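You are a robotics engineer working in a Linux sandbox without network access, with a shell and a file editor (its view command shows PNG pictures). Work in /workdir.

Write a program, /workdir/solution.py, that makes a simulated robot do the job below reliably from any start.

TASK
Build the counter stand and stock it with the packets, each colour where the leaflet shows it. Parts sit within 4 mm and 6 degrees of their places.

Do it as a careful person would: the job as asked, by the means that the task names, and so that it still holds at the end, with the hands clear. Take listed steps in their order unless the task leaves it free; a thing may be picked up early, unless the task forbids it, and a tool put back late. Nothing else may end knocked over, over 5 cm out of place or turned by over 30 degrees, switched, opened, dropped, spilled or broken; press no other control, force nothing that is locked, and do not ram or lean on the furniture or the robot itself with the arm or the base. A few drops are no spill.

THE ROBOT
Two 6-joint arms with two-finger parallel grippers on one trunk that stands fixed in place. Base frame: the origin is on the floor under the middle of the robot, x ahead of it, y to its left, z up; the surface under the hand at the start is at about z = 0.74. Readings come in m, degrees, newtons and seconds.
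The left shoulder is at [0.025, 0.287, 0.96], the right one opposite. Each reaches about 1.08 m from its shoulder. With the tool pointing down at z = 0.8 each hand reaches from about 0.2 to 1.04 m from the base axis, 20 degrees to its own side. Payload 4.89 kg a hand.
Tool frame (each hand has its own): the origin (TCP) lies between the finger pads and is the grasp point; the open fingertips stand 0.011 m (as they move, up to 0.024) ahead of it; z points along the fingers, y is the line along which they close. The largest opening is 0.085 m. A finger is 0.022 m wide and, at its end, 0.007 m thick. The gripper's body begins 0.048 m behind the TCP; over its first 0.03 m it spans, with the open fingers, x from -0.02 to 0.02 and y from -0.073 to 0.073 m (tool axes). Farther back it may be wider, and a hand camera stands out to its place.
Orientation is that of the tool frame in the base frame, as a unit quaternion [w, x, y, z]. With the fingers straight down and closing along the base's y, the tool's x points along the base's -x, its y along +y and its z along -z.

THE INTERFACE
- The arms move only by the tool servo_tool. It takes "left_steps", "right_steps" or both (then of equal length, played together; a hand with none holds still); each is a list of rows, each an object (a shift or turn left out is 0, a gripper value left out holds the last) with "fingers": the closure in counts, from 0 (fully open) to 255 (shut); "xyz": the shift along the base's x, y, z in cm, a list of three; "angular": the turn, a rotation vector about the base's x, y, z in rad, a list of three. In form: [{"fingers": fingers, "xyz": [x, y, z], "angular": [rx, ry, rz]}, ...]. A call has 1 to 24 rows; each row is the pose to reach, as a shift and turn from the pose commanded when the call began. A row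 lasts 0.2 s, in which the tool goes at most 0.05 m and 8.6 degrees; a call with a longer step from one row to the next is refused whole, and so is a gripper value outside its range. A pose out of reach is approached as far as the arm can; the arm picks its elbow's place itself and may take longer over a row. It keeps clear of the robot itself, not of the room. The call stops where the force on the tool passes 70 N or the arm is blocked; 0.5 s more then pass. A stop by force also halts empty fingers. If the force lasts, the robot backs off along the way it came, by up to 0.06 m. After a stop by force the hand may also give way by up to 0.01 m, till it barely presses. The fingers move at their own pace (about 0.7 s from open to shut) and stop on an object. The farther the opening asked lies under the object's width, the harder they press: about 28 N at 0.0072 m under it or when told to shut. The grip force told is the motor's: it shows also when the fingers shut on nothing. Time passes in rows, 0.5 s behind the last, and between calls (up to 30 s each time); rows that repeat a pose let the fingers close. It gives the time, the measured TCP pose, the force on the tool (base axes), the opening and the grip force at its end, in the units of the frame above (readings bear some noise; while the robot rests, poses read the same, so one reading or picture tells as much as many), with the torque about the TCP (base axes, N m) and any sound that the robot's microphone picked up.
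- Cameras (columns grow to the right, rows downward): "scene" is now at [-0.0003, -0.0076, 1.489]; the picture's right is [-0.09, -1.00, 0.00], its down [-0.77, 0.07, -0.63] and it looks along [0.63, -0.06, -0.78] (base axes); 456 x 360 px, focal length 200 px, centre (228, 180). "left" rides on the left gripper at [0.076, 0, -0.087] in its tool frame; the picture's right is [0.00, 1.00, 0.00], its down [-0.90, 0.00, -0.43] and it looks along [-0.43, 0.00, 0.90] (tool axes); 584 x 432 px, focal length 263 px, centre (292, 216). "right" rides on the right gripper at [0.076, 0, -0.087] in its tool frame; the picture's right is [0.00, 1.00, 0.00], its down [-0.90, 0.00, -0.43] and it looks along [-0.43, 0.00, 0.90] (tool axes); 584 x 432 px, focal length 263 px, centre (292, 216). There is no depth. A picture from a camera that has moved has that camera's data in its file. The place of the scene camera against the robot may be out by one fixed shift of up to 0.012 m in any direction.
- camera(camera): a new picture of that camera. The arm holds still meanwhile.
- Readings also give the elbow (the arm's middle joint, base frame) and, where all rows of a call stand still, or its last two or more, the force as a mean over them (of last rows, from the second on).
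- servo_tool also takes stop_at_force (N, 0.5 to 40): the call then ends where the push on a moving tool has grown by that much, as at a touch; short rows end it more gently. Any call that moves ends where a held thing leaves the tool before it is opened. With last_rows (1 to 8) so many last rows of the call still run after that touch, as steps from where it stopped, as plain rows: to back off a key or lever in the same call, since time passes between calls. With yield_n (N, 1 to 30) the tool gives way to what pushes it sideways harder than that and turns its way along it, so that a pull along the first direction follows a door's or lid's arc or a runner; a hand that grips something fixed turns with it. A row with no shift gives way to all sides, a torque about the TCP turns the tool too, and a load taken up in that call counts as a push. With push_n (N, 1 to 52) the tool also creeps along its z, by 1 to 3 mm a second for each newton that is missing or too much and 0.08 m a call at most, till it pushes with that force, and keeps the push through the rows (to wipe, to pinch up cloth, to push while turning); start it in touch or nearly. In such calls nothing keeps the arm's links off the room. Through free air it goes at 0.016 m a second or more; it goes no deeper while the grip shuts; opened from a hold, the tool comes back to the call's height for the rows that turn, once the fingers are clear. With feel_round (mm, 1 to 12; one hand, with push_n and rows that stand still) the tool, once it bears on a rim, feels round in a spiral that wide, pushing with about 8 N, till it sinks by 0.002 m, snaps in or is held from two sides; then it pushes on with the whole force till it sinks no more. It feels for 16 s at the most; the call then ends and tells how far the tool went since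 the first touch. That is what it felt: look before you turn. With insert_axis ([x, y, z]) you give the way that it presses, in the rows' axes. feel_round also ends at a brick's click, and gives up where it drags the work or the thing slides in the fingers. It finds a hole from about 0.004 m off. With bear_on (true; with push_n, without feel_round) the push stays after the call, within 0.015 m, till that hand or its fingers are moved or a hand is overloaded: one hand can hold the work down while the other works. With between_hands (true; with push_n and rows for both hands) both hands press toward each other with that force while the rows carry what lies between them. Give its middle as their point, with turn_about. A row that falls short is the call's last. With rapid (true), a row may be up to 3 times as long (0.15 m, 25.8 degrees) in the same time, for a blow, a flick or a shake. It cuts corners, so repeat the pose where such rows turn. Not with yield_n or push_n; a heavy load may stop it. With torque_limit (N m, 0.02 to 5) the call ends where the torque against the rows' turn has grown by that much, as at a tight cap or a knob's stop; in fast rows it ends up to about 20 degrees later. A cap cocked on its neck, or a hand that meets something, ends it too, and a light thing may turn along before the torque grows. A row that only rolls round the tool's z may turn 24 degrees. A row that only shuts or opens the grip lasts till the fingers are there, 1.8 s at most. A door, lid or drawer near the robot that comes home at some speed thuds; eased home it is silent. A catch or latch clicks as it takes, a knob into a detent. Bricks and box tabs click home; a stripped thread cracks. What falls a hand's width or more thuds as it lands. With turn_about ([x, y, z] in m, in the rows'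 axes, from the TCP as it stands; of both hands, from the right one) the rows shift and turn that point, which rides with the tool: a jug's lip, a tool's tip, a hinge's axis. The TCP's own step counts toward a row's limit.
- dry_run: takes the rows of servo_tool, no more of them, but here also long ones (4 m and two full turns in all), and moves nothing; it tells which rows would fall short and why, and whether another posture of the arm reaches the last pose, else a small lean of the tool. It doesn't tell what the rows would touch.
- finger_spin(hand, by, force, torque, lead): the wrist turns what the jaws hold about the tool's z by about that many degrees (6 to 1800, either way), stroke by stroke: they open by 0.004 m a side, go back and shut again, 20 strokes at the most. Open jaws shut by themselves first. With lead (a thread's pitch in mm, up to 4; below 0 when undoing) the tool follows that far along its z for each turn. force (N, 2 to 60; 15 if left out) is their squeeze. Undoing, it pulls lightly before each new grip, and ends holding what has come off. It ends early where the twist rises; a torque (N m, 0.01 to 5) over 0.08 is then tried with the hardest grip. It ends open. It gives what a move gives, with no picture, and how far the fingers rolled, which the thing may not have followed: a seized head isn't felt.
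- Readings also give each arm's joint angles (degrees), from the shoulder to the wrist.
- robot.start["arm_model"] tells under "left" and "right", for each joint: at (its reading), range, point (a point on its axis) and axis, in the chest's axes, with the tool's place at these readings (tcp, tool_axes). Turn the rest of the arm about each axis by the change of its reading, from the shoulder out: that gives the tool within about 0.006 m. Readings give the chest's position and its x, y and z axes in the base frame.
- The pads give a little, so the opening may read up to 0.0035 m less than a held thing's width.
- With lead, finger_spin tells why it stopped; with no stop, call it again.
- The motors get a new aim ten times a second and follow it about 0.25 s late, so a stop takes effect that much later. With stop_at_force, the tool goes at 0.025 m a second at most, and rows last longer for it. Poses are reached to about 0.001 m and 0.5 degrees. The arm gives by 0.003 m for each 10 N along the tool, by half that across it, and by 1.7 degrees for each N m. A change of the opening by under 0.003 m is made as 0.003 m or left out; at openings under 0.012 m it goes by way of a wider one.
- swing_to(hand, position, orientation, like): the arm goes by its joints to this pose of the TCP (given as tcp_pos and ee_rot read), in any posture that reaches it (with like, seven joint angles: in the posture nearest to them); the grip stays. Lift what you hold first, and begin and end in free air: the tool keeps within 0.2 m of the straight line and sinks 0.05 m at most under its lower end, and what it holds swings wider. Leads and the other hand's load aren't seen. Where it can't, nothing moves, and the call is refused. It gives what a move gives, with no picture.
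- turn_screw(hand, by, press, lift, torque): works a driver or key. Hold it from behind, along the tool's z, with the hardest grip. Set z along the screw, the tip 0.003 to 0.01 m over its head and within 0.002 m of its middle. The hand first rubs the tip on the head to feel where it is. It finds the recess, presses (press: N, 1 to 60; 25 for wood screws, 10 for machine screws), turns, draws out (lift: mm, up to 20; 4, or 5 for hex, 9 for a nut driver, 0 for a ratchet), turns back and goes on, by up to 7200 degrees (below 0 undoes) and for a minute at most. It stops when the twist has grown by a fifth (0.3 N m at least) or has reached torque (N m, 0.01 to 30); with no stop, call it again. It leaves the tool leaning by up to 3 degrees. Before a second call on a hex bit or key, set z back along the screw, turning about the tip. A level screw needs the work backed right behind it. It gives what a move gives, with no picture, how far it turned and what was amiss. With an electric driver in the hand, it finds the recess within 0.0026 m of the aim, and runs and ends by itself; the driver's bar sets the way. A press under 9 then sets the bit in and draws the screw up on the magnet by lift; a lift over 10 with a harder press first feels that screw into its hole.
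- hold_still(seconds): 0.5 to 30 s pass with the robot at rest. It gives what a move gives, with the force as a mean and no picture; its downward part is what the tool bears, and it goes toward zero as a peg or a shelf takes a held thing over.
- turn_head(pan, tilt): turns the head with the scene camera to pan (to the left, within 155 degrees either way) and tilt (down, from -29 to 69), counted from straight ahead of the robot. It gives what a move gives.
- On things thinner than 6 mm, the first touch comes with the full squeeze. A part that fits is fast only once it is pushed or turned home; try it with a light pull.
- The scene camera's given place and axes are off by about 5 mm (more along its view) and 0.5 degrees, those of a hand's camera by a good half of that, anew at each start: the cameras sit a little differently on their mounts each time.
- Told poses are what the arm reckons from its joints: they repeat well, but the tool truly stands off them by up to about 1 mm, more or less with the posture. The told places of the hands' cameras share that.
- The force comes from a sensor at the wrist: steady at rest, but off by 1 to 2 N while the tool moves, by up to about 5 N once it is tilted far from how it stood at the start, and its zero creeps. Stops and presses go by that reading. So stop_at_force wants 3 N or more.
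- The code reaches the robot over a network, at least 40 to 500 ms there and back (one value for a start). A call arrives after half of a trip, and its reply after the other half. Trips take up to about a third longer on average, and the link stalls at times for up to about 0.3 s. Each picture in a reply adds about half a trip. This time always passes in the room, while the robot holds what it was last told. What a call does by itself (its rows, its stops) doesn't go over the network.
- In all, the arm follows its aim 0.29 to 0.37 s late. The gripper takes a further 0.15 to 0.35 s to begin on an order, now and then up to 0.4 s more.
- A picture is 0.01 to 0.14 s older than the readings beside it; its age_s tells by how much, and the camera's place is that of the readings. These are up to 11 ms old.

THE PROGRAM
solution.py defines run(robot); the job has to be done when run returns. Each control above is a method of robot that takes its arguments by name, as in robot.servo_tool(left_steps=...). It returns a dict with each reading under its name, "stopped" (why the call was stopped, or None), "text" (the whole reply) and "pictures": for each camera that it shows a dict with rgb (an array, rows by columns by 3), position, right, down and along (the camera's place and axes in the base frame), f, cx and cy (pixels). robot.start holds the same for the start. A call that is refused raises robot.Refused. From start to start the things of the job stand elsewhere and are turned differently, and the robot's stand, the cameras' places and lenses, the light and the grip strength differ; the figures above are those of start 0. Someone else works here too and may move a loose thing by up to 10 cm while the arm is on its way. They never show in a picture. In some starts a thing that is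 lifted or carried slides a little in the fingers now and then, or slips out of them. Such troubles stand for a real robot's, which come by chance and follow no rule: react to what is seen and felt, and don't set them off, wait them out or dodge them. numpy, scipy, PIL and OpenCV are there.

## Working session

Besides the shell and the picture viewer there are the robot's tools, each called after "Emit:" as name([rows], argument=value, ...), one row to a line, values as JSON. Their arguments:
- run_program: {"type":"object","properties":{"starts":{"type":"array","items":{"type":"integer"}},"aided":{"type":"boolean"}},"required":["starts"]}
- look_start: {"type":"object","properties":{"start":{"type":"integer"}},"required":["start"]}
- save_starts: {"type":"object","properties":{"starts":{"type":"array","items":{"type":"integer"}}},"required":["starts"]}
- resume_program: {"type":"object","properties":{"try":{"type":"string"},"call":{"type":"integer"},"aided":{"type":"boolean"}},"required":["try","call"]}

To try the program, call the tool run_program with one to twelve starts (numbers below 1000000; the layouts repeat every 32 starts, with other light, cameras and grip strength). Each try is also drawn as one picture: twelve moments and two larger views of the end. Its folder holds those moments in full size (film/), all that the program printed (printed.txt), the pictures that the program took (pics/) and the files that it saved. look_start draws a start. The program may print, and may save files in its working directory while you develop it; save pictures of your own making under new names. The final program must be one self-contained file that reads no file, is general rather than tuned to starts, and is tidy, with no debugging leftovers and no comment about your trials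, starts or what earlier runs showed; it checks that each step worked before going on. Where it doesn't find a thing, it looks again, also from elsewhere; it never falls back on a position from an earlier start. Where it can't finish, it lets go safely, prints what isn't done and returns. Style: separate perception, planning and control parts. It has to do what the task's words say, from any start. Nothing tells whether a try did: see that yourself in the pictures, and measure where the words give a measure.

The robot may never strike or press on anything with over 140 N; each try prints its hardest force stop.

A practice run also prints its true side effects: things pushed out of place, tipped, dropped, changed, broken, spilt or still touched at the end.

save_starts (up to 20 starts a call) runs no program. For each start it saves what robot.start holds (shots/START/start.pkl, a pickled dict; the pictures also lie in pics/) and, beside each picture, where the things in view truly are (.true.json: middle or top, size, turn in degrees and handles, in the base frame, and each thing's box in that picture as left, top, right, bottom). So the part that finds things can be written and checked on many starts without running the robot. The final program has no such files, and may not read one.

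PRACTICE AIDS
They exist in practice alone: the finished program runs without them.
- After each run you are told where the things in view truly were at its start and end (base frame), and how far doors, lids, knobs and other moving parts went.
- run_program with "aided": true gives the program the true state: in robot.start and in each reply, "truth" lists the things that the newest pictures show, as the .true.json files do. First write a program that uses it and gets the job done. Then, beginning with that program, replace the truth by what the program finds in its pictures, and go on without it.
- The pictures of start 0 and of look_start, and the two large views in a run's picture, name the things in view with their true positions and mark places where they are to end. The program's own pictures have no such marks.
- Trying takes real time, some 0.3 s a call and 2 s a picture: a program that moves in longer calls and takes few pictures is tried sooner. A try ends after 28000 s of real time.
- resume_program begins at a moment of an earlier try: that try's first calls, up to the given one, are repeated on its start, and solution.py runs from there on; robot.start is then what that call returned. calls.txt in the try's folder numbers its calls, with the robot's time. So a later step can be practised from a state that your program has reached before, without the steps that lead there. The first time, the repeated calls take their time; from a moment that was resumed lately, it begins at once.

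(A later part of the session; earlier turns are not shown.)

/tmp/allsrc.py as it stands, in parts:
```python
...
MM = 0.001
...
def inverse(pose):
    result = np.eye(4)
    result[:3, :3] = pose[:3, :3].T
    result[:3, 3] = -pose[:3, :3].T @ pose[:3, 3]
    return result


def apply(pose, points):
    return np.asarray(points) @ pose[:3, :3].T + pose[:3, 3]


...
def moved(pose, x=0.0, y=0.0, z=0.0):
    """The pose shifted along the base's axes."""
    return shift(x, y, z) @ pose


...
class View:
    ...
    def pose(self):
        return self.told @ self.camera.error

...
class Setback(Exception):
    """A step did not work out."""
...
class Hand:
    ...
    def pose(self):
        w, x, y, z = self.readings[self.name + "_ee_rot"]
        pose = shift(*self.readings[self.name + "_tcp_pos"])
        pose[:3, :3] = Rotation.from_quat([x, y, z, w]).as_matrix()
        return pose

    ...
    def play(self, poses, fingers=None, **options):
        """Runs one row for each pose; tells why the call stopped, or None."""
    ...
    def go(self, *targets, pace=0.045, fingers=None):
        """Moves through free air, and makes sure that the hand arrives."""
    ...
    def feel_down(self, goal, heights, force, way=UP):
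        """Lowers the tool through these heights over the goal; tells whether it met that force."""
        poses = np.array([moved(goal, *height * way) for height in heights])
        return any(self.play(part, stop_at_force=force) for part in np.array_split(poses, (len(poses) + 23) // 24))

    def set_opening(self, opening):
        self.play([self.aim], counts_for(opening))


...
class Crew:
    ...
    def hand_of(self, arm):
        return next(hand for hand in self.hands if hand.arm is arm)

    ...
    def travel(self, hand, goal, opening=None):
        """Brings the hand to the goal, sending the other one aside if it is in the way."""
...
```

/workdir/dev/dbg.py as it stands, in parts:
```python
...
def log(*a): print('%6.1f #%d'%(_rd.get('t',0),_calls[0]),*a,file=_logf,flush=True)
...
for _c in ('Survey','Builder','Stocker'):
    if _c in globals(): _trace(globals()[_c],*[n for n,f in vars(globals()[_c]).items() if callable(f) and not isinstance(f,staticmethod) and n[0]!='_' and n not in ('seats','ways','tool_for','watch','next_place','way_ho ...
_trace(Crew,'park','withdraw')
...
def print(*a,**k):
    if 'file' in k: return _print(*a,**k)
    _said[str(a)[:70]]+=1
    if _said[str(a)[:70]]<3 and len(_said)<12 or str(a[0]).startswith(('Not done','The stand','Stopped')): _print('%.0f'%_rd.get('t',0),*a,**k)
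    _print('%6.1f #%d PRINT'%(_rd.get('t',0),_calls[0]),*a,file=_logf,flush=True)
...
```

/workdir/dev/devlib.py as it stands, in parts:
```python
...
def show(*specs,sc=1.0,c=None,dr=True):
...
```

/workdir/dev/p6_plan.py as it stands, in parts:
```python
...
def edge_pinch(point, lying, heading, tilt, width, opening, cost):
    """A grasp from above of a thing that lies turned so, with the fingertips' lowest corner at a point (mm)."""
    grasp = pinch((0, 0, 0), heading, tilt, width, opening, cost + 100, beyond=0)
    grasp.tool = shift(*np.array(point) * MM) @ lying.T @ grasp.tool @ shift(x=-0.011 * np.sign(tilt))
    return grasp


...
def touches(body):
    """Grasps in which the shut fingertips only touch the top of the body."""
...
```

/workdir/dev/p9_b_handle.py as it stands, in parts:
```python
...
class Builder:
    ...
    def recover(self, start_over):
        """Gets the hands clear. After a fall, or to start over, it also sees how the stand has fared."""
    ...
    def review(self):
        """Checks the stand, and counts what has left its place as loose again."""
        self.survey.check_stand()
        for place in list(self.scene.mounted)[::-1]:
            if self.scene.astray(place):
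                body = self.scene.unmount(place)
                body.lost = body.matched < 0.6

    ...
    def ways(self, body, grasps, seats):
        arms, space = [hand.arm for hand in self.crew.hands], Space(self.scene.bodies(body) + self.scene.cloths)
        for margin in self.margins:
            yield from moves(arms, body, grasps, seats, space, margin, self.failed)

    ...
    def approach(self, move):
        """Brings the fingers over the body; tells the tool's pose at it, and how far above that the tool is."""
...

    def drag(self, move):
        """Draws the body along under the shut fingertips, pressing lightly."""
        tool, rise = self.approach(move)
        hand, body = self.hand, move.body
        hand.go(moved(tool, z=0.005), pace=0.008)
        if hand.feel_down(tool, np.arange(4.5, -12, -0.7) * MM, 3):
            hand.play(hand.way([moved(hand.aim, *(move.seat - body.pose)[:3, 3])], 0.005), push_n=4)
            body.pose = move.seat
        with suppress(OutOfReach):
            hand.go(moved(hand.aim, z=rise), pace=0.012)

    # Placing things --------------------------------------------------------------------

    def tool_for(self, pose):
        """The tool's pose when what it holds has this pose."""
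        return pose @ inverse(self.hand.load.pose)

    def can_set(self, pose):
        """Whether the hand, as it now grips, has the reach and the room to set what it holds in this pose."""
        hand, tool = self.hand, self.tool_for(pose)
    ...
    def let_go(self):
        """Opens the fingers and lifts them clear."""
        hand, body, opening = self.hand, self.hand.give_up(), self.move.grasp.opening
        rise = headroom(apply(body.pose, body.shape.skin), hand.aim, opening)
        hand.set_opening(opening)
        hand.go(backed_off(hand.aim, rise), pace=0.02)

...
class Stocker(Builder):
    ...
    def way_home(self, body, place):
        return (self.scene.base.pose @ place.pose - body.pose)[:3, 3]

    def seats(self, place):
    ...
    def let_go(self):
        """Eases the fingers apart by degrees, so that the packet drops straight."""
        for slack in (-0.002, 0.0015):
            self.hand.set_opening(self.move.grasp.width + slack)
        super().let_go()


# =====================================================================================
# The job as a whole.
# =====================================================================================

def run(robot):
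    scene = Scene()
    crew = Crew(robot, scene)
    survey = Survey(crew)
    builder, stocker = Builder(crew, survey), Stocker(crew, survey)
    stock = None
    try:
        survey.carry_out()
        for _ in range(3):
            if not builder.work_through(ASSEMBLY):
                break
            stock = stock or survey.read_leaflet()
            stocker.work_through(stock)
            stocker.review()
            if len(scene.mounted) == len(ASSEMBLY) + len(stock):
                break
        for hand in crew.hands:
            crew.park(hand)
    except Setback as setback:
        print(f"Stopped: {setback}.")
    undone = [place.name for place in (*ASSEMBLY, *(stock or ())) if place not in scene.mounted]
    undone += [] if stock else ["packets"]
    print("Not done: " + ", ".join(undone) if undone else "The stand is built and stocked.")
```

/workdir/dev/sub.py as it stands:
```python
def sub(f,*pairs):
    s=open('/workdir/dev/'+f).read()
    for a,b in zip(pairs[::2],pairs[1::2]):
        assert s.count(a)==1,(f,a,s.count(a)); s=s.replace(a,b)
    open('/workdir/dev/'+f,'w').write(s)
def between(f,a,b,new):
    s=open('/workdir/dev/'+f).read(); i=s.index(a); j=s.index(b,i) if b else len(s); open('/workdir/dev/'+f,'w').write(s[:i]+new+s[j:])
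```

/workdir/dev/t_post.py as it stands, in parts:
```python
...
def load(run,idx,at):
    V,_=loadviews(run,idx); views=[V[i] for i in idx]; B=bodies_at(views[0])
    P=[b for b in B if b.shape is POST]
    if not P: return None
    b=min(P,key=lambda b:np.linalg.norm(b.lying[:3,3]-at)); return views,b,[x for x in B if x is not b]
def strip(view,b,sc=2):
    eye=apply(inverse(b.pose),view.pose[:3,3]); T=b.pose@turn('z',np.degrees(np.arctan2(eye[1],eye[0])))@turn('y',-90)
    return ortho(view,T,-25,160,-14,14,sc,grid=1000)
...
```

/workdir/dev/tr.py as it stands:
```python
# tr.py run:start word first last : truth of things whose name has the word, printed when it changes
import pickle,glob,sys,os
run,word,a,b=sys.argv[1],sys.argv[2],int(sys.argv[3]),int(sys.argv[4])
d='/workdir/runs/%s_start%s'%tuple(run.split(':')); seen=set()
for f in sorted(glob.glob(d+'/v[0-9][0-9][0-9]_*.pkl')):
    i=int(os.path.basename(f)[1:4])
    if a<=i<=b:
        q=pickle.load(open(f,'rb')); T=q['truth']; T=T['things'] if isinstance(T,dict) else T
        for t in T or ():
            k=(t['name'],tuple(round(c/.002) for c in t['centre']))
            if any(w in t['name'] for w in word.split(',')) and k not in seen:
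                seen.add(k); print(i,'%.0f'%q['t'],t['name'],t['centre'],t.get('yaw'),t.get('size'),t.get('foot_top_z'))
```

```bash
cd /workdir/dev; sed -n 1077,1130p ../runs/032_start111/log.txt | grep -v " R [0-9]\| L [0-9]" | cut -c1-170 | head -24; echo; sed -n 1257,1285p ../runs/032_start405/log.txt | grep "view\|find"| cut -c1-170 | head -6;  echo; sed -n 1360,1385p ../runs/032_start411/log.txt | grep "view\|find"| cut -c1-170 | head -6; echo; sed -n 1011,1040p ../runs/032_start113/log.txt | grep "view\|find"| cut -c1-170 | head -8;  sed -n 1377,1400p ../runs/032_start113/log.txt | grep "view\|find"| cut -c1-170 | head -8; python3 -c "
import pickle
q=pickle.load(open('/workdir/runs/032_start411/v150_right.pkl','rb')); print([t for t in q['truth'] if 'packet' in t['name']][:2])"
```

```text
 868.6 #463 PRINT green packet at the front centre: the green packet slipped out of the right hand
 868.6 #463 RECOVER
 868.6 #463 PARK left
 869.7 #464 WITHDRAW right
 869.7 #464 SEEK green packet
 873.1 #466    view 164 right
 876.6 #468    view 165 right
 880.1 #470    view 166 right
 883.8 #472    view 167 right
 883.8 #472 IDENTIFY green packet  
 883.8 #472    find green packet [164, 165, 166, 167] ['(707.4 -109.4 850.0 yaw 0.0 lean 0.0)', '(857.4 -105.4 748.0 yaw 0.0 lean 0.0)', '(695.4 -321.4 826.0 yaw 0.0 lean
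 883.8 #472    fit [164, 165, 166, 167] 0.0s
 883.8 #472        green packet  (709.2 -107.9 845.8 yaw -0.0 lean 5.9) by [ 1.79  1.49 -4.17 -3.55  4.69 -0.  ] seen 187 m 0.32
 883.8 #472    fit [164, 165, 166, 167] 0.0s
 883.8 #472        green packet  (852.5 -106.0 758.9 yaw 0.0 lean 30.2) by [ -4.94  -0.62  10.89   2.47 -30.12   0.  ] seen 123 m 0.26
 883.8 #472    fit [164, 165, 166, 167] 0.0s
 883.8 #472        green packet  (696.7 -320.4 823.7 yaw -0.0 lean 12.2) by [ 1.26  1.   -2.34  9.67  7.46 -0.  ] seen 148 m 0.30
 883.8 #472 EXAMINE green packet
 889.3 #474    view 168 right
 891.6 #476    view 169 right
 891.6 #476    find green packet [168, 169] []
 894.1 #478    view 170 left
 895.8 #480    view 171 right
 898.3 #482    view 172 right

1226.8 #518    view 181 right
1231.3 #520    view 182 right
1236.0 #522    view 183 right
1240.8 #524    view 184 right
1240.8 #524    find pink packet [181, 182, 183, 184] ['(669.7 -168.2 742.0 yaw 0.0 lean 0.0)']
1248.0 #526    view 185 left

1131.5 #576    view 204 right
1135.2 #578    view 205 right
1138.8 #580    view 206 right
1142.6 #582    view 207 right
1142.6 #582    find pink packet [204, 205, 206, 207] ['(654.1 -153.6 760.0 yaw 0.0 lean 0.0)', '(576.1 -101.6 850.0 yaw 0.0 lean 0.0)']
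1148.7 #584    view 208 left

 776.0 #421    view 148 right
 779.8 #423    view 149 right
 783.6 #425    view 150 right
 787.6 #427    view 151 right
 787.6 #427    find pink packet [148, 149, 150, 151] ['(654.5 -7.7 850.0 yaw 0.0 lean 0.0)']
 793.5 #429    view 152 left
 795.6 #431    view 153 right
 798.0 #433    view 154 right
1080.5 #577    view 202 right
1084.4 #579    view 203 right
1088.2 #581    view 204 right
1092.2 #583    view 205 right
1092.2 #583    find white packet [202, 203, 204, 205] ['(692.0 -106.1 826.0 yaw 0.0 lean 0.0)', '(710.0 -140.1 814.0 yaw 0.0 lean 0.0)', '(754.0 -104.1 808.0 yaw 0.0 lean
[{'name': 'shop packet', 'centre': [0.459, -0.323, 0.749], 'size': [0.058, 0.06, 0.017], 'yaw': -136.0, 'tilt': 0, 'foot_top_z': [0.74, 0.757]}, {'name': 'shop packet', 'centre': [0.729, -0.33, 0.753], 'size': [0.058, 0.06, 0.017], 'yaw': -90.0, 'tilt': 0, 'foot_top_z': [0.744, 0.761]}]
```

```bash
cd /workdir/dev; python3 -c "
exec(open('/workdir/dev/devlib.py').read())
show(('032:111',[165,167]),('032:405',[182,184]),('032:411',[205,207]),('032:113',[151,203,205]),dr=False,sc=0.95)
"; python3 tr.py 032:111 packet 164 167 | tail -9; echo; python3 tr.py 032:411 packet 204 207 | head -8; echo;  python3 tr.py 032:405 packet 181 184 | head -8
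```

```text
164 873 shop packet [0.479, -0.445, 0.751] -40.0 [0.058, 0.06, 0.017] [0.737, 0.765]
164 873 shop packet [0.726, -0.095, 0.837] -90.0 [0.058, 0.06, 0.017] [0.828, 0.845]
164 873 shop packet [0.57, -0.1, 0.763] 93.0 [0.058, 0.06, 0.017] [0.754, 0.771]
164 873 shop packet [0.647, -0.4, 0.753] -95.0 [0.058, 0.06, 0.017] [0.744, 0.761]
164 873 shop packet [0.468, -0.22, 0.749] -4.0 [0.058, 0.06, 0.017] [0.74, 0.757]
164 873 shop packet [0.647, -0.315, 0.753] -85.0 [0.058, 0.06, 0.017] [0.744, 0.761]
164 873 shop packet [0.729, -0.4, 0.753] -95.0 [0.058, 0.06, 0.017] [0.744, 0.761]
164 873 shop packet [0.647, -0.097, 0.802] 1.0 [0.058, 0.06, 0.017] [0.793, 0.81]

204 1132 shop packet [0.399, -0.098, 0.749] -72.0 [0.058, 0.06, 0.017] [0.74, 0.757]
204 1132 shop packet [0.716, -0.182, 0.837] -90.0 [0.058, 0.06, 0.017] [0.828, 0.845]
204 1132 shop packet [0.56, -0.182, 0.763] -90.0 [0.058, 0.06, 0.017] [0.754, 0.771]
204 1132 shop packet [0.647, -0.5, 0.753] -95.0 [0.058, 0.06, 0.017] [0.744, 0.761]
204 1132 shop packet [0.637, -0.119, 0.802] -91.0 [0.058, 0.06, 0.017] [0.793, 0.81]
204 1132 shop packet [0.639, -0.182, 0.802] -91.0 [0.058, 0.06, 0.017] [0.793, 0.81]
204 1132 shop packet [0.749, -0.507, 0.753] -79.0 [0.058, 0.06, 0.017] [0.744, 0.761]
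204 1132 shop packet [0.717, -0.114, 0.837] -90.0 [0.058, 0.06, 0.017] [0.828, 0.845]

181 1227 shop packet [0.611, -0.126, 0.769] -4.0 [0.058, 0.06, 0.017] [0.748, 0.789]
181 1227 shop packet [0.741, -0.314, 0.753] -36.0 [0.058, 0.06, 0.017] [0.743, 0.764]
181 1227 shop packet [0.561, -0.183, 0.763] -90.0 [0.058, 0.06, 0.017] [0.754, 0.771]
181 1227 shop packet [0.64, -0.182, 0.802] -90.0 [0.058, 0.06, 0.017] [0.793, 0.81]
181 1227 shop packet [0.64, -0.114, 0.802] -1.0 [0.058, 0.06, 0.017] [0.793, 0.81]
181 1227 shop packet [0.717, -0.113, 0.837] -91.0 [0.058, 0.06, 0.017] [0.828, 0.845]
181 1227 shop packet [0.561, -0.114, 0.763] 92.0 [0.058, 0.06, 0.017] [0.754, 0.771]
181 1227 shop packet [0.647, -0.33, 0.753] -90.0 [0.058, 0.06, 0.017] [0.744, 0.761]
```

View /workdir/dev/a.png

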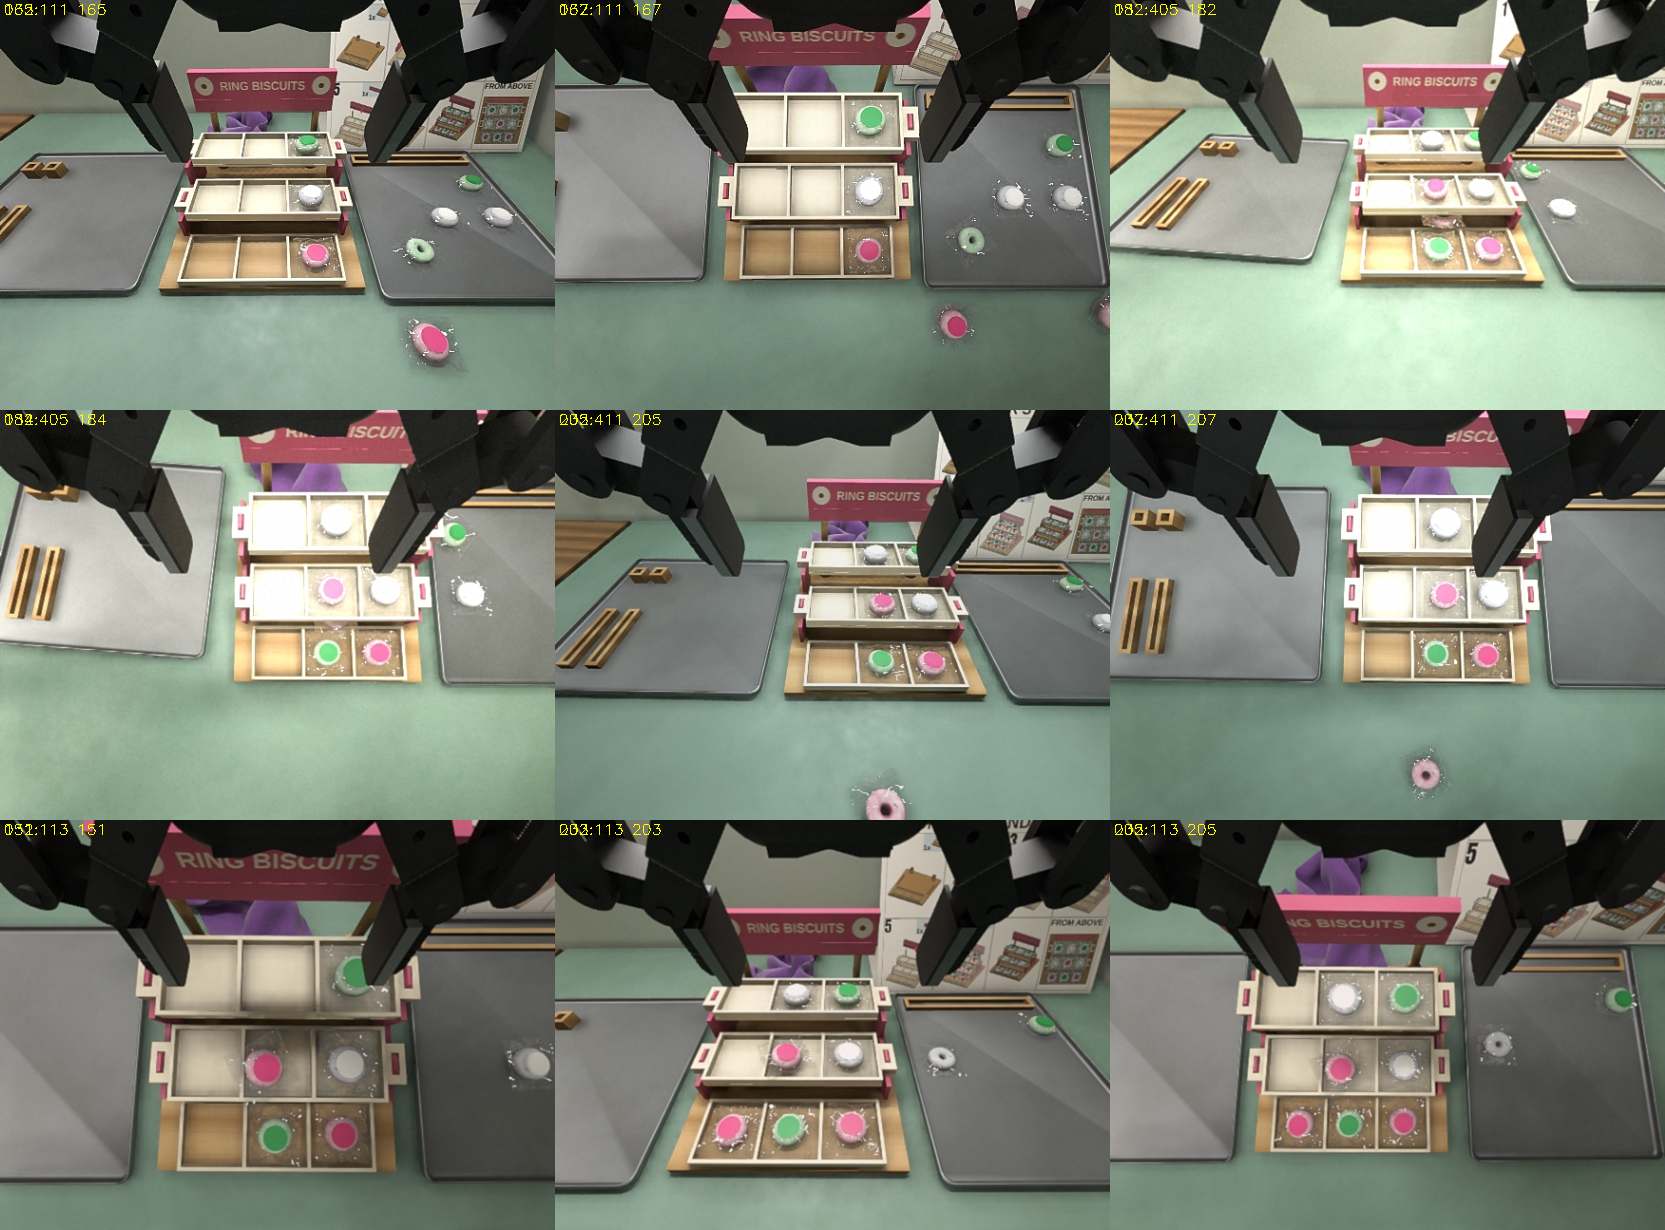

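```bash
cd /workdir/dev; python3 - <<'E'
import glob,re
from collections import Counter
tot=Counter(); sl=Counter(); ex=[]
for d in sorted(glob.glob('/workdir/runs/0*/log.txt')):
    L=open(d).read().split('\n'); 
    for i,l in enumerate(L):
        m=re.search(r' TAKE\b',l)
        if m:
            for k in range(i,max(i-400,0),-1):
                f=re.search(r' (?:FETCH|FILL) (.*)',L[k])
                if f: break
            name='packet' if f and 'packet' in f[1] else (f[1].split()[-1] if f else '?')
            tot[name]+=1
        m=re.search(r'PRINT .*the ([\w ]+) slipped',l)
        if m and not any('DROP' in x for x in L[max(0,i-8):i]):
            n=m[1].split()[-1]; sl[n]+=1
            if n=='packet': ex.append((d,l))
print(tot,sl); print(*ex,sep='\n')
E
python3 - <<'E'
import pickle
for r,v in (('032_start411','v207_right'),('032_start111','v167_right'),('032_start405','v184_right')):
    q=pickle.load(open(f'/workdir/runs/{r}/{v}.pkl','rb')); print([(t['centre'],t['tilt'],t['yaw']) for t in q['truth'] if 'packet' in t['name']])
E
```

```text
Counter({'packet': 403, 'post': 216, 'shelf': 170, 'side': 167, 'header': 65, '?': 7}) Counter({'shelf': 9, 'side': 6, 'header': 5, 'post': 4, 'packet': 1})
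('/workdir/runs/018_start81/log.txt', ' 913.5 #507 PRINT white packet at the middle left: the white packet slipped out of the right hand')
[([0.399, -0.098, 0.749], 180, -72.0), ([0.716, -0.182, 0.837], 0, -90.0), ([0.56, -0.182, 0.763], 0, -90.0), ([0.647, -0.5, 0.753], 0, -95.0), ([0.637, -0.119, 0.802], 0, -91.0), ([0.639, -0.182, 0.802], 0, -91.0), ([0.749, -0.507, 0.753], 0, -79.0), ([0.717, -0.114, 0.837], 0, -90.0)]
[([0.479, -0.445, 0.751], 8, -40.0), ([0.726, -0.095, 0.837], 0, -90.0), ([0.57, -0.1, 0.763], 0, 93.0), ([0.647, -0.4, 0.753], 0, -95.0), ([0.468, -0.22, 0.749], 0, -4.0), ([0.647, -0.315, 0.753], 0, -85.0), ([0.729, -0.4, 0.753], 0, -95.0), ([0.647, -0.097, 0.802], 0, 1.0)]
[([0.611, -0.126, 0.769], 24, -4.0), ([0.741, -0.314, 0.753], 3, -36.0), ([0.561, -0.183, 0.763], 0, -90.0), ([0.64, -0.182, 0.802], 0, -90.0), ([0.64, -0.114, 0.802], 0, -1.0), ([0.717, -0.113, 0.837], 0, -91.0), ([0.561, -0.114, 0.763], 0, 92.0), ([0.647, -0.33, 0.753], 0, -90.0)]
```

```bash
cd /workdir/dev; cat t_pk.py; python3 t_pk.py 031 2>&1 | tail -30
```

```text
import re,glob,sys,numpy as np
rows=[]
for d in sorted(sum((glob.glob('/workdir/runs/%s*/log.txt'%r) for r in sys.argv[1:]),[])):
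    L=open(d).read().split('\n')
    for i,l in enumerate(L):
        if 'LEAVE' in l and 'packet' in l:
            m=re.search(r'(\w) \d+ f None \{.*?\((\S+) (\S+) (\S+) yaw (\S+) lean (\S+)\) d \[(.*?)\] F \[(.*?)\].* w (\S+) g (\S+)',L[i-1])
            m2=re.search(r'f (\d+) ',L[i+1])
            j=next((k for k in range(i,i+14) if 'packet' in L[k] and ' by ' in L[k] and l.split('LEAVE ')[1].split(' at')[0] in L[k] and (k+1>=len(L) or ' by ' not in L[k+1])),None)
            if not m or j is None: continue
            q=re.search(r'\((\S+) (\S+) (\S+) yaw (\S+)',L[j]); x,y=float(q[1]),float(q[2])
            px=min((-94,-16,62),key=lambda a:abs(a-x)); py=min((-70,0,70),key=lambda a:abs(a-y))
            yaw=float(m[5]); c,s=np.cos(np.radians(yaw)),np.sin(np.radians(yaw)); dx,dy=x-px,y-py
            rows.append((m[1],round(yaw),round(float(m[6])),px,py,round(dx,1),round(dy,1),round(c*dx+s*dy,1),round(-s*dx+c*dy,1),m[8].split()[-1],m[9],m[10],m2[1],d.split('/')[3][-4:]))
for r in sorted(rows): print(*r,sep='\t')
R	0	0	62	-70	-0.2	-1.7	-0.2	-1.7	2.	57.3	13.9	87	t404
R	0	0	62	-70	-0.2	0.7	-0.2	0.7	1.2	57.6	22.5	87	t405
R	0	0	62	-70	0.2	-0.9	0.2	-0.9	-0.8	57.2	14.7	87	t400
R	0	0	62	-70	1.1	-1.7	1.1	-1.7	1.	60.8	40.1	81	t407
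R	0	0	62	0	-0.9	2.3	-0.9	2.3	-0.2	57.1	13.0	87	t402
R	0	0	62	0	-0.9	4.3	-0.9	4.3	0.4	57.2	23.9	87	t405
R	0	0	62	0	1.0	1.3	1.0	1.3	1.9	57.3	13.2	87	t404
R	0	0	62	0	1.8	1.7	1.8	1.7	-0.6	57.2	14.0	87	t400
R	0	0	62	70	-0.4	1.1	-0.4	1.1	1.	57.3	13.3	87	t404
R	0	0	62	70	0.5	2.1	0.5	2.1	-0.1	59.7	24.4	81	t402
R	0	0	62	70	1.0	3.2	1.0	3.2	0.7	57.6	24.4	81	t405
R	0	0	62	70	1.3	-2.3	1.3	-2.3	0.8	57.1	21.1	81	t401
R	0	12	-94	-70	-0.4	-1.9	-0.4	-1.9	-1.6	60.4	29.7	87	t400
R	0	12	-16	-70	-1.6	0.2	-1.6	0.2	2.8	56.8	21.0	87	t405
R	0	12	-16	0	-1.7	0.7	-1.7	0.7	2.5	57.1	13.0	87	t402
R	0	12	-16	0	-1.5	1.1	-1.5	1.1	0.9	61.2	32.3	81	t401
R	0	12	-16	70	0.3	0.6	0.3	0.6	1.8	57.1	12.7	87	t402
R	0	12	-16	70	0.8	-3.4	0.8	-3.4	0.8	57.2	14.0	87	t400
R	0	12	-16	70	1.8	1.0	1.8	1.0	1.3	57.3	14.3	87	t404
R	1	0	-94	70	2.2	-4.0	2.2	-4.0	-0.7	57.2	14.7	87	t400
R	1	0	62	70	-0.8	1.1	-0.8	1.1	-0.6	57.2	13.8	87	t400
R	3	0	-94	70	-1.8	2.3	-1.7	2.4	-0.2	57.3	20.3	87	t406
R	3	0	-16	-70	-1.2	2.4	-1.1	2.5	0.2	57.3	22.6	87	t406
R	4	0	-94	-70	0.7	2.5	0.9	2.5	0.2	60.7	34.1	87	t406
R	4	0	-94	0	-2.6	0.8	-2.5	1.0	0.7	57.3	19.9	87	t406
R	4	0	-16	0	-1.6	1.8	-1.5	1.9	0.	57.3	21.5	87	t406
R	4	0	-16	70	1.1	-0.1	1.1	-0.2	1.5	57.3	22.4	87	t406
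R	4	0	62	-70	-1.2	1.4	-1.1	1.5	2.2	57.3	21.8	87	t406
R	4	0	62	0	-1.8	0.6	-1.8	0.7	0.8	57.3	22.4	87	t406
R	4	0	62	70	-0.8	1.5	-0.7	1.5	1.4	57.3	19.8	87	t406
```

```bash
cd /workdir/dev; cat p6_plan.py
```

```text
# =====================================================================================
# Planning, second part: free space, routes, viewpoints and grips.
# =====================================================================================

class Space:
    """Boxes and spheres to keep clear of."""

    def __init__(self, bodies, tools=None, spheres=()):
        self.bodies, self.tools = list(bodies), tools
        self.spheres = np.reshape(spheres, (-1, 4))
        frames = [inverse(body.pose_with(tools) @ shift(*corners.mean(0)))
                  for body in bodies for corners in body.shape.blocks]
        self.turns = np.array([frame[:3, :3] for frame in frames]).reshape(-1, 3).T
        self.shifts = np.array([frame[:3, 3] for frame in frames])
        self.halves = np.concatenate([np.diff(body.shape.blocks, axis=1)[:, 0] / 2 for body in bodies])

    def clearance(self, spheres):
        """The least gap that the spheres leave; to the other arm, 15 mm of it don't count."""
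        local = (spheres[:, :3] @ self.turns).reshape(len(spheres), -1, 3) + self.shifts
        beyond = np.abs(local) - self.halves
        distances = np.linalg.norm(np.maximum(beyond, 0), axis=2) + np.minimum(beyond.max(2), 0)
        between = cdist(spheres[:, :3], self.spheres[:, :3]) - self.spheres[:, 3] - 0.015
        return float((np.c_[distances, between] - spheres[:, 3:]).min())

    def room_for(self, points):
        return self.clearance(np.c_[points, np.zeros(len(points))])

    def in_sight(self, points, eye):
        """The share of the points that nothing hides from the eye."""
        rays = unit(eye - points)
        offsets = self.spheres[None, :, :3] - points[:, None, :]
        ahead = np.clip((offsets * rays[:, None, :]).sum(2), 0, np.linalg.norm(eye - points, axis=1)[:, None])
        behind_arm = np.linalg.norm(offsets - ahead[..., None] * rays[:, None, :], axis=2) < self.spheres[:, 3]
        return 1 - (behind_arm.any(1) | hidden(points, eye, self.bodies, self.tools)).mean()


@dataclass
class Mover:
    """An arm, with the opening of its gripper and the body that it holds."""
    arm: Arm
    opening: float
    load: Body = None

    def spheres(self, tool):
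        """The room that it takes up, with some more under the load, which may slide in the fingers."""
        spheres = self.arm.spheres(tool, self.opening)
        if self.load is None:
            return spheres
        skin = apply(tool @ self.load.pose, self.load.shape.skin)
        return np.concatenate([spheres, np.pad(np.r_[skin, skin - 0.015 * UP], ((0, 0), (0, 1)))])

    def passes(self, space, poses, margin):
        """Whether the straight ways between the poses are within reach and clear by the margin.

        Only right over their ends may they come as close to things as the ends do.
        """
        def shares(distance, angle):
            count = int(max(distance / 0.02, angle / 8)) + 1
            return np.arange(1, count + 1) / count

        def clear(tool):
            eased = [room + 0.3 * (np.linalg.norm((tool - end)[:2, 3]) + 0.002 * gap(tool, end)[1]) for end, room in ends]
            return space.clearance(self.spheres(tool)) > min(margin, *eased)

        ends = [(end, space.clearance(self.spheres(end)) - 0.002) for end in (poses[0], poses[-1])]
        tools = [tool for start, end in zip(poses, poses[1:]) for tool in self.arm.line(start, end, shares)]
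        return self.arm.reaches(tools, 0.006) and all(map(clear, tools[len(tools) // 2::3] + tools))

    def route(self, space, start, goal):
        """Poses that lead to the goal by the lowest clear way, or None."""
        def raised(tool, height, back):
            toward = unit((self.arm.shoulder - tool[:3, 3]) * [1, 1, 0])
            return moved(tool, *(back * toward + max(height - tool[2, 3], 0) * UP))

        heights = np.arange(min(start[2, 3], goal[2, 3]) + 0.025, 1.17, 0.025)
        options = sorted(product(heights, (0, 0.06, 0.14), (0, 0.06, 0.14)), key=sum)
        for margin in (0.035, 0.018, 0.006)[self.load is None:]:
            if self.passes(space, [start, goal], margin):
                return [goal]
            for height, first, second in options:
                poses = [start, raised(start, height, first), raised(goal, height, second), goal]
                if self.arm.reaches(poses[1:], 0.006) and self.passes(space, poses, margin):
                    return [pose for before, pose in zip(poses, poses[1:]) if max(gap(before, pose)) > 1e-4]
        return None


def sighting(target, distance, heading, slant):
    """The tool pose whose camera sees the target, clear of the fingers, along a ray slanted off the vertical."""
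    tool = turn("z", heading) @ turn("y", 17 - slant) @ DOWN
    ray = (turn("z", heading) @ turn("y", -slant))[:3, :3] @ -UP
    tool[:3, 3] = np.asarray(target) - distance * ray - tool[:3, :3] @ MOUNT[:3, 3]
    return tool


def viewpoints(mover, space, points, distance, heading, slant, period=360):
    """Clear tool poses from which the points are seen, those most like the wished one first."""
    target, options = points.mean(0), []
    for turned, slanted, scale in product(range(-165, 181, 15), (0, -10, 10, -20, 20, -30), (1, 1.25, 0.8)):
        cost = abs(wrap(turned - heading, period)) + 1.5 * abs(slanted) + 60 * abs(scale - 1) + 0.05 * abs(turned)
        options.append((cost, turned, slant + slanted, distance * scale))
    put_off = []
    for _, turned, slanted, away in sorted(options)[:260]:
        tool = sighting(target, away, turned, slanted)
        if slanted < 70 and mover.arm.reaches(tool) and space.clearance(mover.spheres(tool)) > 0.02:
            if space.in_sight(points, (tool @ MOUNT)[:3, 3]) > 0.7:
                yield tool
            else:
                put_off.append(tool)
    yield from put_off


@dataclass(eq=False)
class Grasp:
    """The tool's pose in a thing's frame, the thing's width there and the opening to come and go with."""
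    tool: np.ndarray
    width: float
    opening: float
    cost: float


def pinch(point, heading, tilt, width, opening, cost, beyond=19):
    """A grasp from above, tilted about the closing axis, with the fingertips so far beyond a point (mm)."""
    tool = shift(*np.array(point) * MM) @ turn("z", heading) @ turn("y", -tilt) @ DOWN
    tool = tool @ shift(z=beyond * MM - tip_of(width * MM))
    return Grasp(tool, width * MM, opening * MM, cost + abs(tilt) * (1.0 if tilt > 0 else 1.5))


def edge_pinch(point, lying, heading, tilt, width, opening, cost):
    """A grasp from above of a thing that lies turned so, with the fingertips' lowest corner at a point (mm)."""
    grasp = pinch((0, 0, 0), heading, tilt, width, opening, cost + 100, beyond=0)
    grasp.tool = shift(*np.array(point) * MM) @ lying.T @ grasp.tool @ shift(x=-0.011 * np.sign(tilt))
    return grasp


SLANTS = (0, 20, -20, -35, -45, -55)
GRASPS = {
    SIDE: [pinch((x, 0, z), heading, tilt, 6, 28, abs(x - 15) + 1.5 * (z - 62))
           for x, z, heading, tilt in product((15, 30), (62, 68, 74), (0, 180), (0, 12, 24, 36, 45, -15, -30))]
    + [edge_pinch((x, -up * (3 - low), z), turn("x", 90 * up), heading + turned, tilt, width, opening, cost + 9 * low)
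       for (x, z, turned, width, opening, cost), up, heading, tilt, low in product(
           ((39, 59, 90, 74, 85, 0), (39, 88, 90, 20, 40, 40), (-14, 23, 0, 46, 66, 0), (-63, 28.5, 0, 35, 55, 30),
            (63, 46, 0, 70, 85, 30)), (1, -1), (0, 180), SLANTS, (1.0, 2.2))],
    SHELF: [pinch((0, y, 21.5 + 0.15 * abs(tilt)), heading, tilt, 74, 85, abs(y))
            for y, heading, tilt in product((0, -25, 25), (90, -90), (0, 15, -15))]
    + [pinch((0, y, 26 + 0.18 * abs(tilt)), heading, tilt, 4, 26, 40)
       for y, heading, tilt in product((-35, 35), (0, 180), (0, 15, 25, -15))],
    POST: [pinch((0, 0, z), heading, tilt, 12, 32, z - 100)
           for z, heading, tilt in product((100, 110), range(0, 360, 30), (0, 15, 30, 42, 54))]
    + [edge_pinch((0, -4.5, z), turn("x", 90), heading, tilt, 12, opening, abs(z - 75) + 36 - opening)
       for z, heading, tilt, opening in product((10, 35, 60, 80, 100), (90, -90), SLANTS, (36, 22))],
    HEADER: [pinch((0, y, 43), heading, tilt, 14, 36, 0.7 * abs(y))
             for y, heading, tilt in product((0, -30, 30, -55, 55), (90, -90), (0, 15, 30, 42, -15, -30, -42))]
    + [edge_pinch((-5.5 * up, y, 30), turn("y", -90 * up), heading, tilt, 60, 80, abs(y))
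       for y, up, heading, tilt in product((0, -30, 30), (1, -1), (90, -90), SLANTS)],
}
PACKET_GRASPS = [pinch(apply(turn("z", heading), (x, 0, z + 0.1 * abs(tilt))), heading, tilt, width, width + room,
                       2 * abs(x) + 30 * (width - 58) + 10 * (z - 3.5) + 4 * (12 - room), beyond=0)
                 for (heading, width), tilt, x, z, room in product(((0, 58), (180, 58), (90, 60), (-90, 60)),
                                                                   (0, 12, 25, -12), (0, 9, -9), (3.5, 5.5), (12, 6))]
GRASPS |= dict.fromkeys(PACKETS, PACKET_GRASPS)


def touches(body):
    """Grasps in which the shut fingertips only touch the top of the body."""
    skin = apply(body.pose, body.shape.skin)
    near = np.linalg.norm((skin - body.centre)[:, :2], axis=1) < 0.016
    top = apply(inverse(body.pose), (*body.centre[:2], skin[near, 2].max()))
    return [edge_pinch(top / MM, moved(body.pose, *-body.pose[:3, 3]), heading, tilt, 0, 0, 0)
            for heading, tilt in product(range(0, 360, 45), (0, 15, -15, 30))]


def slides(body, space):
    """Poses to which the body can be drawn along without running into anything."""
    skin = apply(body.lying, body.shape.skin)
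    skin = skin[skin[:, 2] > np.percentile(skin[:, 2], 25)]
    least = min(space.room_for(skin), 0.002) - 0.001
    steps = [distance * turn("z", 22.5 * k)[:3, 0] for distance in (0.02, 0.04, 0.07) for k in range(16)]
    return [moved(body.lying, *step) for step in steps
            if all(space.room_for(skin + step * k / 8) > least for k in range(1, 9))]


@dataclass
class Move:
    """How one arm takes a body and in which of the offered poses it leaves it."""
    arm: Arm
    body: Body
    grasp: Grasp
    seat: np.ndarray


def way_out(tools):
    """The shift by which open fingers rise by a unit along their pads."""
    closing = tools[..., :3, 1]
    return (UP - closing * closing[..., 2:]) / np.maximum(1 - closing[..., 2:] ** 2, 0.1)


def backed_off(tools, rise):
    result = np.array(tools)
    result[..., :3, 3] += rise * way_out(tools)
    return result


def headroom(skin, tool, opening):
    """How far the open fingers must rise to stand clear above these points."""
    spheres = gripper_spheres(opening)
    lowest = (apply(tool, spheres[:, :3])[:, 2] - spheres[:, 3]).min()
    return max(skin[:, 2].max() + 0.02 - lowest, 0.02)


def moves(arms, body, grasps, seats, space, margin, failed):
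    """The ways of bringing the body to one of the seats that are within reach and clear by the margin, best first.

    The space holds everything but the body itself. Ways like those that have failed with it are put off.
    """
    poses = np.array([body.lying, *seats])
    tools = poses[:, None] @ np.array([grasp.tool for grasp in grasps]).reshape(-1, 4, 4)
    awkward = np.array([arm.strain(tools) + 0.2 * arm.strain(backed_off(tools, 0.06)) for arm in arms])
    awkward[:, (tools[..., 2, 2] > -0.3) | (np.abs(tools[..., 2, 1]) > 0.7)] = np.inf
    turned = np.arccos(np.clip(((tools[:1] * tools[1:])[..., :3, :3].sum((2, 3)) - 1) / 2, -1, 1))
    costs = awkward[:, :1] + awkward[:, 1:] + 0.1 * np.degrees(turned) + [grasp.cost for grasp in grasps]
    for move in (move for move in failed if move.body is body):
        costs[arms.index(move.arm)] += [25 + 45 * (gap(move.grasp.tool, grasp.tool)[1] < 10) for grasp in grasps]

    @cache
    def room(a, p, g):
        arm, tool, grasp = arms[a], tools[p, g], grasps[g]
        rise = headroom(apply(poses[p], body.shape.skin), tool, grasp.opening)
        stages = [(0, grasp.width)] + [(share * rise, grasp.opening) for share in (0, 0.3, 0.6, 1)]
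        if not arm.reaches(backed_off(tool, rise)):
            return -np.inf
        return min(space.clearance(arm.spheres(backed_off(tool, height), opening)) for height, opening in stages)

    for a, s, g in np.argwhere(np.isfinite(costs))[np.argsort(costs[np.isfinite(costs)], kind="stable")]:
        if room(a, 0, g) > margin and room(a, s + 1, g) > margin:
            yield Move(arms[a], body, grasps[g], seats[s])
```

```bash
cd /workdir/dev; cat > t_end.py <<'E'
# true offsets of the packets in their pockets at the last STAND line, against what the program measured
import re,glob,sys,pickle,os,numpy as np
A=[];E=[]
for d in sorted(sum((glob.glob('/workdir/runs/%s*/log.txt'%r) for r in sys.argv[1:]),[])):
    L=open(d).read().split('\n'); k=[i for i,l in enumerate(L) if ' STAND ' in l]
    if not k: continue
    S={m[1].strip():(float(m[2]),eval(m[3])) for m in re.finditer(r'([a-z ]+) \d+/(\S+) (\[.*?\]);',L[k[-1]].split('STAND')[1])}
    vs=sorted(glob.glob(os.path.dirname(d)+'/v[0-9][0-9][0-9]_*.pkl'))[-4:]
    Q=[pickle.load(open(f,'rb')) for f in vs]; T=[t for q in Q for t in q['truth'] or []]
    if not T: continue
    b=[t for t in T if t['name']=='stand base'][-1]; sh={tuple(t['centre']) for t in T if t['name']=='pocket shelf'}
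    sh=sorted(sh); a=np.arctan2(sh[-1][1]-b['centre'][1],sh[-1][0]-b['centre'][0])*0+np.radians(b['yaw']+90)
    P={tuple(t['centre']):t for t in T if t['name']=='shop packet'}
    B={x['place']:x['pose'] for x in Q[-1]['bodies'] if x['place']}
    base=Q[-1]['bodies'][0]['pose']; a=np.arctan2(base[1,0],base[0,0]); out=[]
    for c,t in P.items():
        v=(np.array(c[:2])-b['centre'][:2])*1000; x,y=np.cos(a)*v[0]+np.sin(a)*v[1],-np.sin(a)*v[0]+np.cos(a)*v[1]
        px=min((-94,-16,62),key=lambda q:abs(q-x)); py=min((-70,0,70),key=lambda q:abs(q-y))
        if np.hypot(x-px,y-py)>10: continue
        nm='%s %s'%({-94:'front',-16:'middle',62:'back'}[px],{-70:'right',0:'centre',70:'left'}[py])
        n=next((n for n in S if n.endswith(nm)),None)
        A.append(np.hypot(x-px,y-py))
        if n: E.append((n[0],np.hypot(*S[n][1][:2])-A[-1]))
        out.append('%s(%.0f,%.0f|%.1f|y%.0f)'%(n[0] if n else '?',x-px,y-py,np.hypot(*S[n][1][:2]) if n else -1,(t['yaw']-b['yaw']+45)%90-45))
    print(d.split('/')[3],*out)
A=np.array(A); print(len(A),'mean %.1f'%A.mean(),'>3: %.2f >4: %.2f max %.1f'%((A>3).mean(),(A>4).mean(),A.max()))
for c in 'gwp': e=np.array([v for n,v in E if n==c]); print(c,'%.2f %.2f'%(e.mean(),e.std()))
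E
python3 t_end.py 031 026
```

```text
026_start136 p(-0,0|0.8|y-1) g(-1,1|0.6|y0) p(-2,4|4.0|y0) w(0,4|2.6|y-1) p(-1,2|0.9|y2) w(0,3|1.8|y-1) g(0,1|0.6|y0) w(-0,1|0.1|y0)
026_start139 p(-0,-1|1.7|y0) g(-3,3|3.0|y1) p(-3,-0|2.9|y-3) w(-2,-0|1.8|y0) p(3,2|3.5|y1) w(-2,4|3.6|y0) g(-1,2|2.1|y0) w(-1,4|3.3|y0)
026_start146 p(0,1|0.7|y1) g(-2,4|3.8|y0) p(-1,2|1.9|y0) w(0,-1|1.9|y-1) p(-1,-2|2.6|y0) w(-2,5|4.3|y1) g(-3,2|3.2|y-1) w(-0,2|0.9|y0)
026_start149 p(0,-1|1.3|y2) g(-3,-1|3.2|y0) p(1,-3|4.3|y-2) w(-3,4|3.9|y1) p(1,-2|2.1|y0) w(0,2|1.8|y0) g(0,-0|0.6|y0) w(-1,4|3.2|y1)
026_start156 p(0,2|1.5|y0) g(-2,3|3.1|y1) p(1,3|3.0|y0) w(-1,5|4.4|y2) p(-0,2|1.4|y0) w(0,1|0.2|y1) g(-1,1|1.3|y1) w(3,3|3.5|y-1)
031_start400 p(2,-4|4.6|y1) g(-1,-0|1.0|y1) p(-1,-2|2.1|y0) w(2,-3|3.6|y-1) p(3,-3|4.3|y0) w(-1,3|3.1|y1) g(-1,2|1.6|y1) w(2,2|2.8|y0)
031_start401 p(-1,1|2.0|y-1) g(-1,1|1.5|y0) p(1,-1|0.7|y0) w(3,-2|3.6|y0) p(0,-1|1.1|y0) w(1,-1|1.0|y0) g(1,-3|2.1|y-4) w(2,2|2.1|y-1)
031_start402 p(-2,1|1.9|y1) g(-2,4|3.8|y1) p(-0,1|0.5|y0) w(0,1|0.8|y0) p(0,0|0.4|y-2) w(-1,3|2.7|y2) g(0,3|2.4|y1) w(-0,3|2.2|y0)
031_start403 p(-1,1|1.5|y-1) g(-2,1|1.6|y0) p(-3,1|2.6|y0) w(-1,2|1.9|y2) p(-0,1|1.4|y0) w(3,-1|3.9|y-1) g(-1,1|1.3|y-1) w(1,1|1.7|y0)
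031_start404 p(-1,0|0.2|y-1) g(-1,-1|1.6|y3) p(-0,-1|0.8|y1) w(2,1|2.1|y-1) p(-2,1|1.7|y-1) w(1,2|1.9|y1) g(-1,2|1.5|y1) w(-1,2|1.7|y-1)
031_start405 p(1,2|2.8|y1) g(-0,3|2.9|y-1) p(-1,3|2.5|y-2) w(-1,2|2.5|y1) p(0,-0|0.4|y0) w(-2,4|4.4|y0) g(0,-2|1.9|y0) w(-3,2|3.5|y0)
031_start406 p(-2,2|2.8|y0) g(-2,1|1.9|y1) p(-2,3|3.1|y0) w(-1,3|2.9|y1) p(1,2|2.6|y1) w(-2,0|1.5|y0) g(-2,2|1.9|y0) w(1,0|1.3|y1)
031_start407 p(2,2|2.4|y0) g(1,-1|2.1|y-1) p(0,-1|0.8|y1) w(1,2|1.9|y-1) p(-1,2|2.3|y-1) w(-0,2|1.4|y-1) g(0,1|0.5|y0) w(1,1|0.5|y-2)
104 mean 2.4 >3: 0.32 >4: 0.15 max 5.4
g -0.37 0.43
w -0.39 0.50
p -0.11 0.51
```

```bash
cd /workdir/dev; cat > /tmp/ed.py <<'E'
exec(open('/workdir/dev/sub.py').read())
sub('p6_plan.py',
'''    skin = apply(body.pose, body.shape.skin)
    near = np.linalg.norm((skin - body.centre)[:, :2], axis=1) < 0.016
    top = apply(inverse(body.pose), (*body.centre[:2], skin[near, 2].max()))
    return [edge_pinch(top / MM, moved(body.pose, *-body.pose[:3, 3]), heading, tilt, 0, 0, 0)
''','''    pose = body.lying
    skin = apply(pose, body.shape.skin)
    near = np.linalg.norm((skin - body.centre)[:, :2], axis=1) < 0.016
    top = apply(inverse(pose), (*body.centre[:2], skin[near, 2].max()))
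    return [edge_pinch(top / MM, moved(pose, *-pose[:3, 3]), heading, tilt, 0, 0, 0)
''')
between('p9_b_handle.py','    def drag(self, move):','    # Placing things','''    def drag(self, move):
        tool, rise = self.approach(move)
        if self.draw(tool, (move.seat - move.body.pose)[:3, 3], rise):
            move.body.pose = move.seat

    def draw(self, tool, way, rise):
        """Draws what lies under the shut fingertips along, pressing lightly; tells whether they met anything."""
        hand = self.hand
        hand.go(moved(tool, z=0.004), pace=0.008)
        touched = hand.feel_down(tool, np.r_[np.arange(3.5, -3, -0.5), np.arange(-3, -12, -0.8)] * MM, 3)
        if touched:
            hand.play(hand.way([moved(hand.aim, *way)] * 2, 0.005), push_n=4)
        with suppress(OutOfReach):
            hand.go(moved(hand.aim, z=rise), pace=0.012)
        return touched

''')
sub('p9_b_handle.py',
'''        return (self.scene.base.pose @ place.pose - body.pose)[:3, 3]
''','''        return (self.scene.base.pose @ place.pose - body.lying)[:3, 3]
''',
'''            self.hand.set_opening(self.move.grasp.width + slack)
        super().let_go()
''','''            self.hand.set_opening(self.move.grasp.width + slack)
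        super().let_go()

    def off_middle(self, tolerance):
        """The pockets whose packets lie farther than that from their middles."""
        return [place for place in self.places if place in self.scene.mounted
                and np.linalg.norm(self.way_home(self.scene.mounted[place], place)[:2]) > tolerance]

    def even_out(self):
        """Checks the stand, and draws the packets that have dropped off their pockets' middles to those."""
        self.review()
        for tolerance in (0.002, 0.0025, 0.003):
            places = self.off_middle(tolerance)
            for place in places:
                try:
                    self.centre(place)
                except Setback as setback:
                    print(f"{place.name}: {setback}")
                    self.recover(start_over=False)
            if places:
                self.review()

    def centre(self, place):
        body = self.scene.mounted[place]
        way = self.way_home(body, place) * (1, 1, 0)
        move = next(self.ways(body, touches(body), [moved(body.lying, *way)]), None)
        if move is None:
            raise Setback("the fingertips can't get at it")
        self.hand, tool = self.crew.hand_of(move.arm), body.lying @ move.grasp.tool
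        self.crew.travel(self.hand, moved(tool, z=0.025), 0)
        if self.draw(tool, way, 0.025):
            body.pose = inverse(self.scene.base.pose) @ move.seat
''',
'''            stocker.review()
''','''            stocker.even_out()
''',
'''    undone += [] if stock else ["packets"]
''','''    undone += [f"centring the {place.name}" for place in stocker.off_middle(0.004)] if stock else ["packets"]
''')
sub('dbg.py',"'examine_packet')","'examine_packet','off_middle','draw')")
E
python3 /tmp/ed.py; ./mk.sh e0.py
```

```text
(no output)
```

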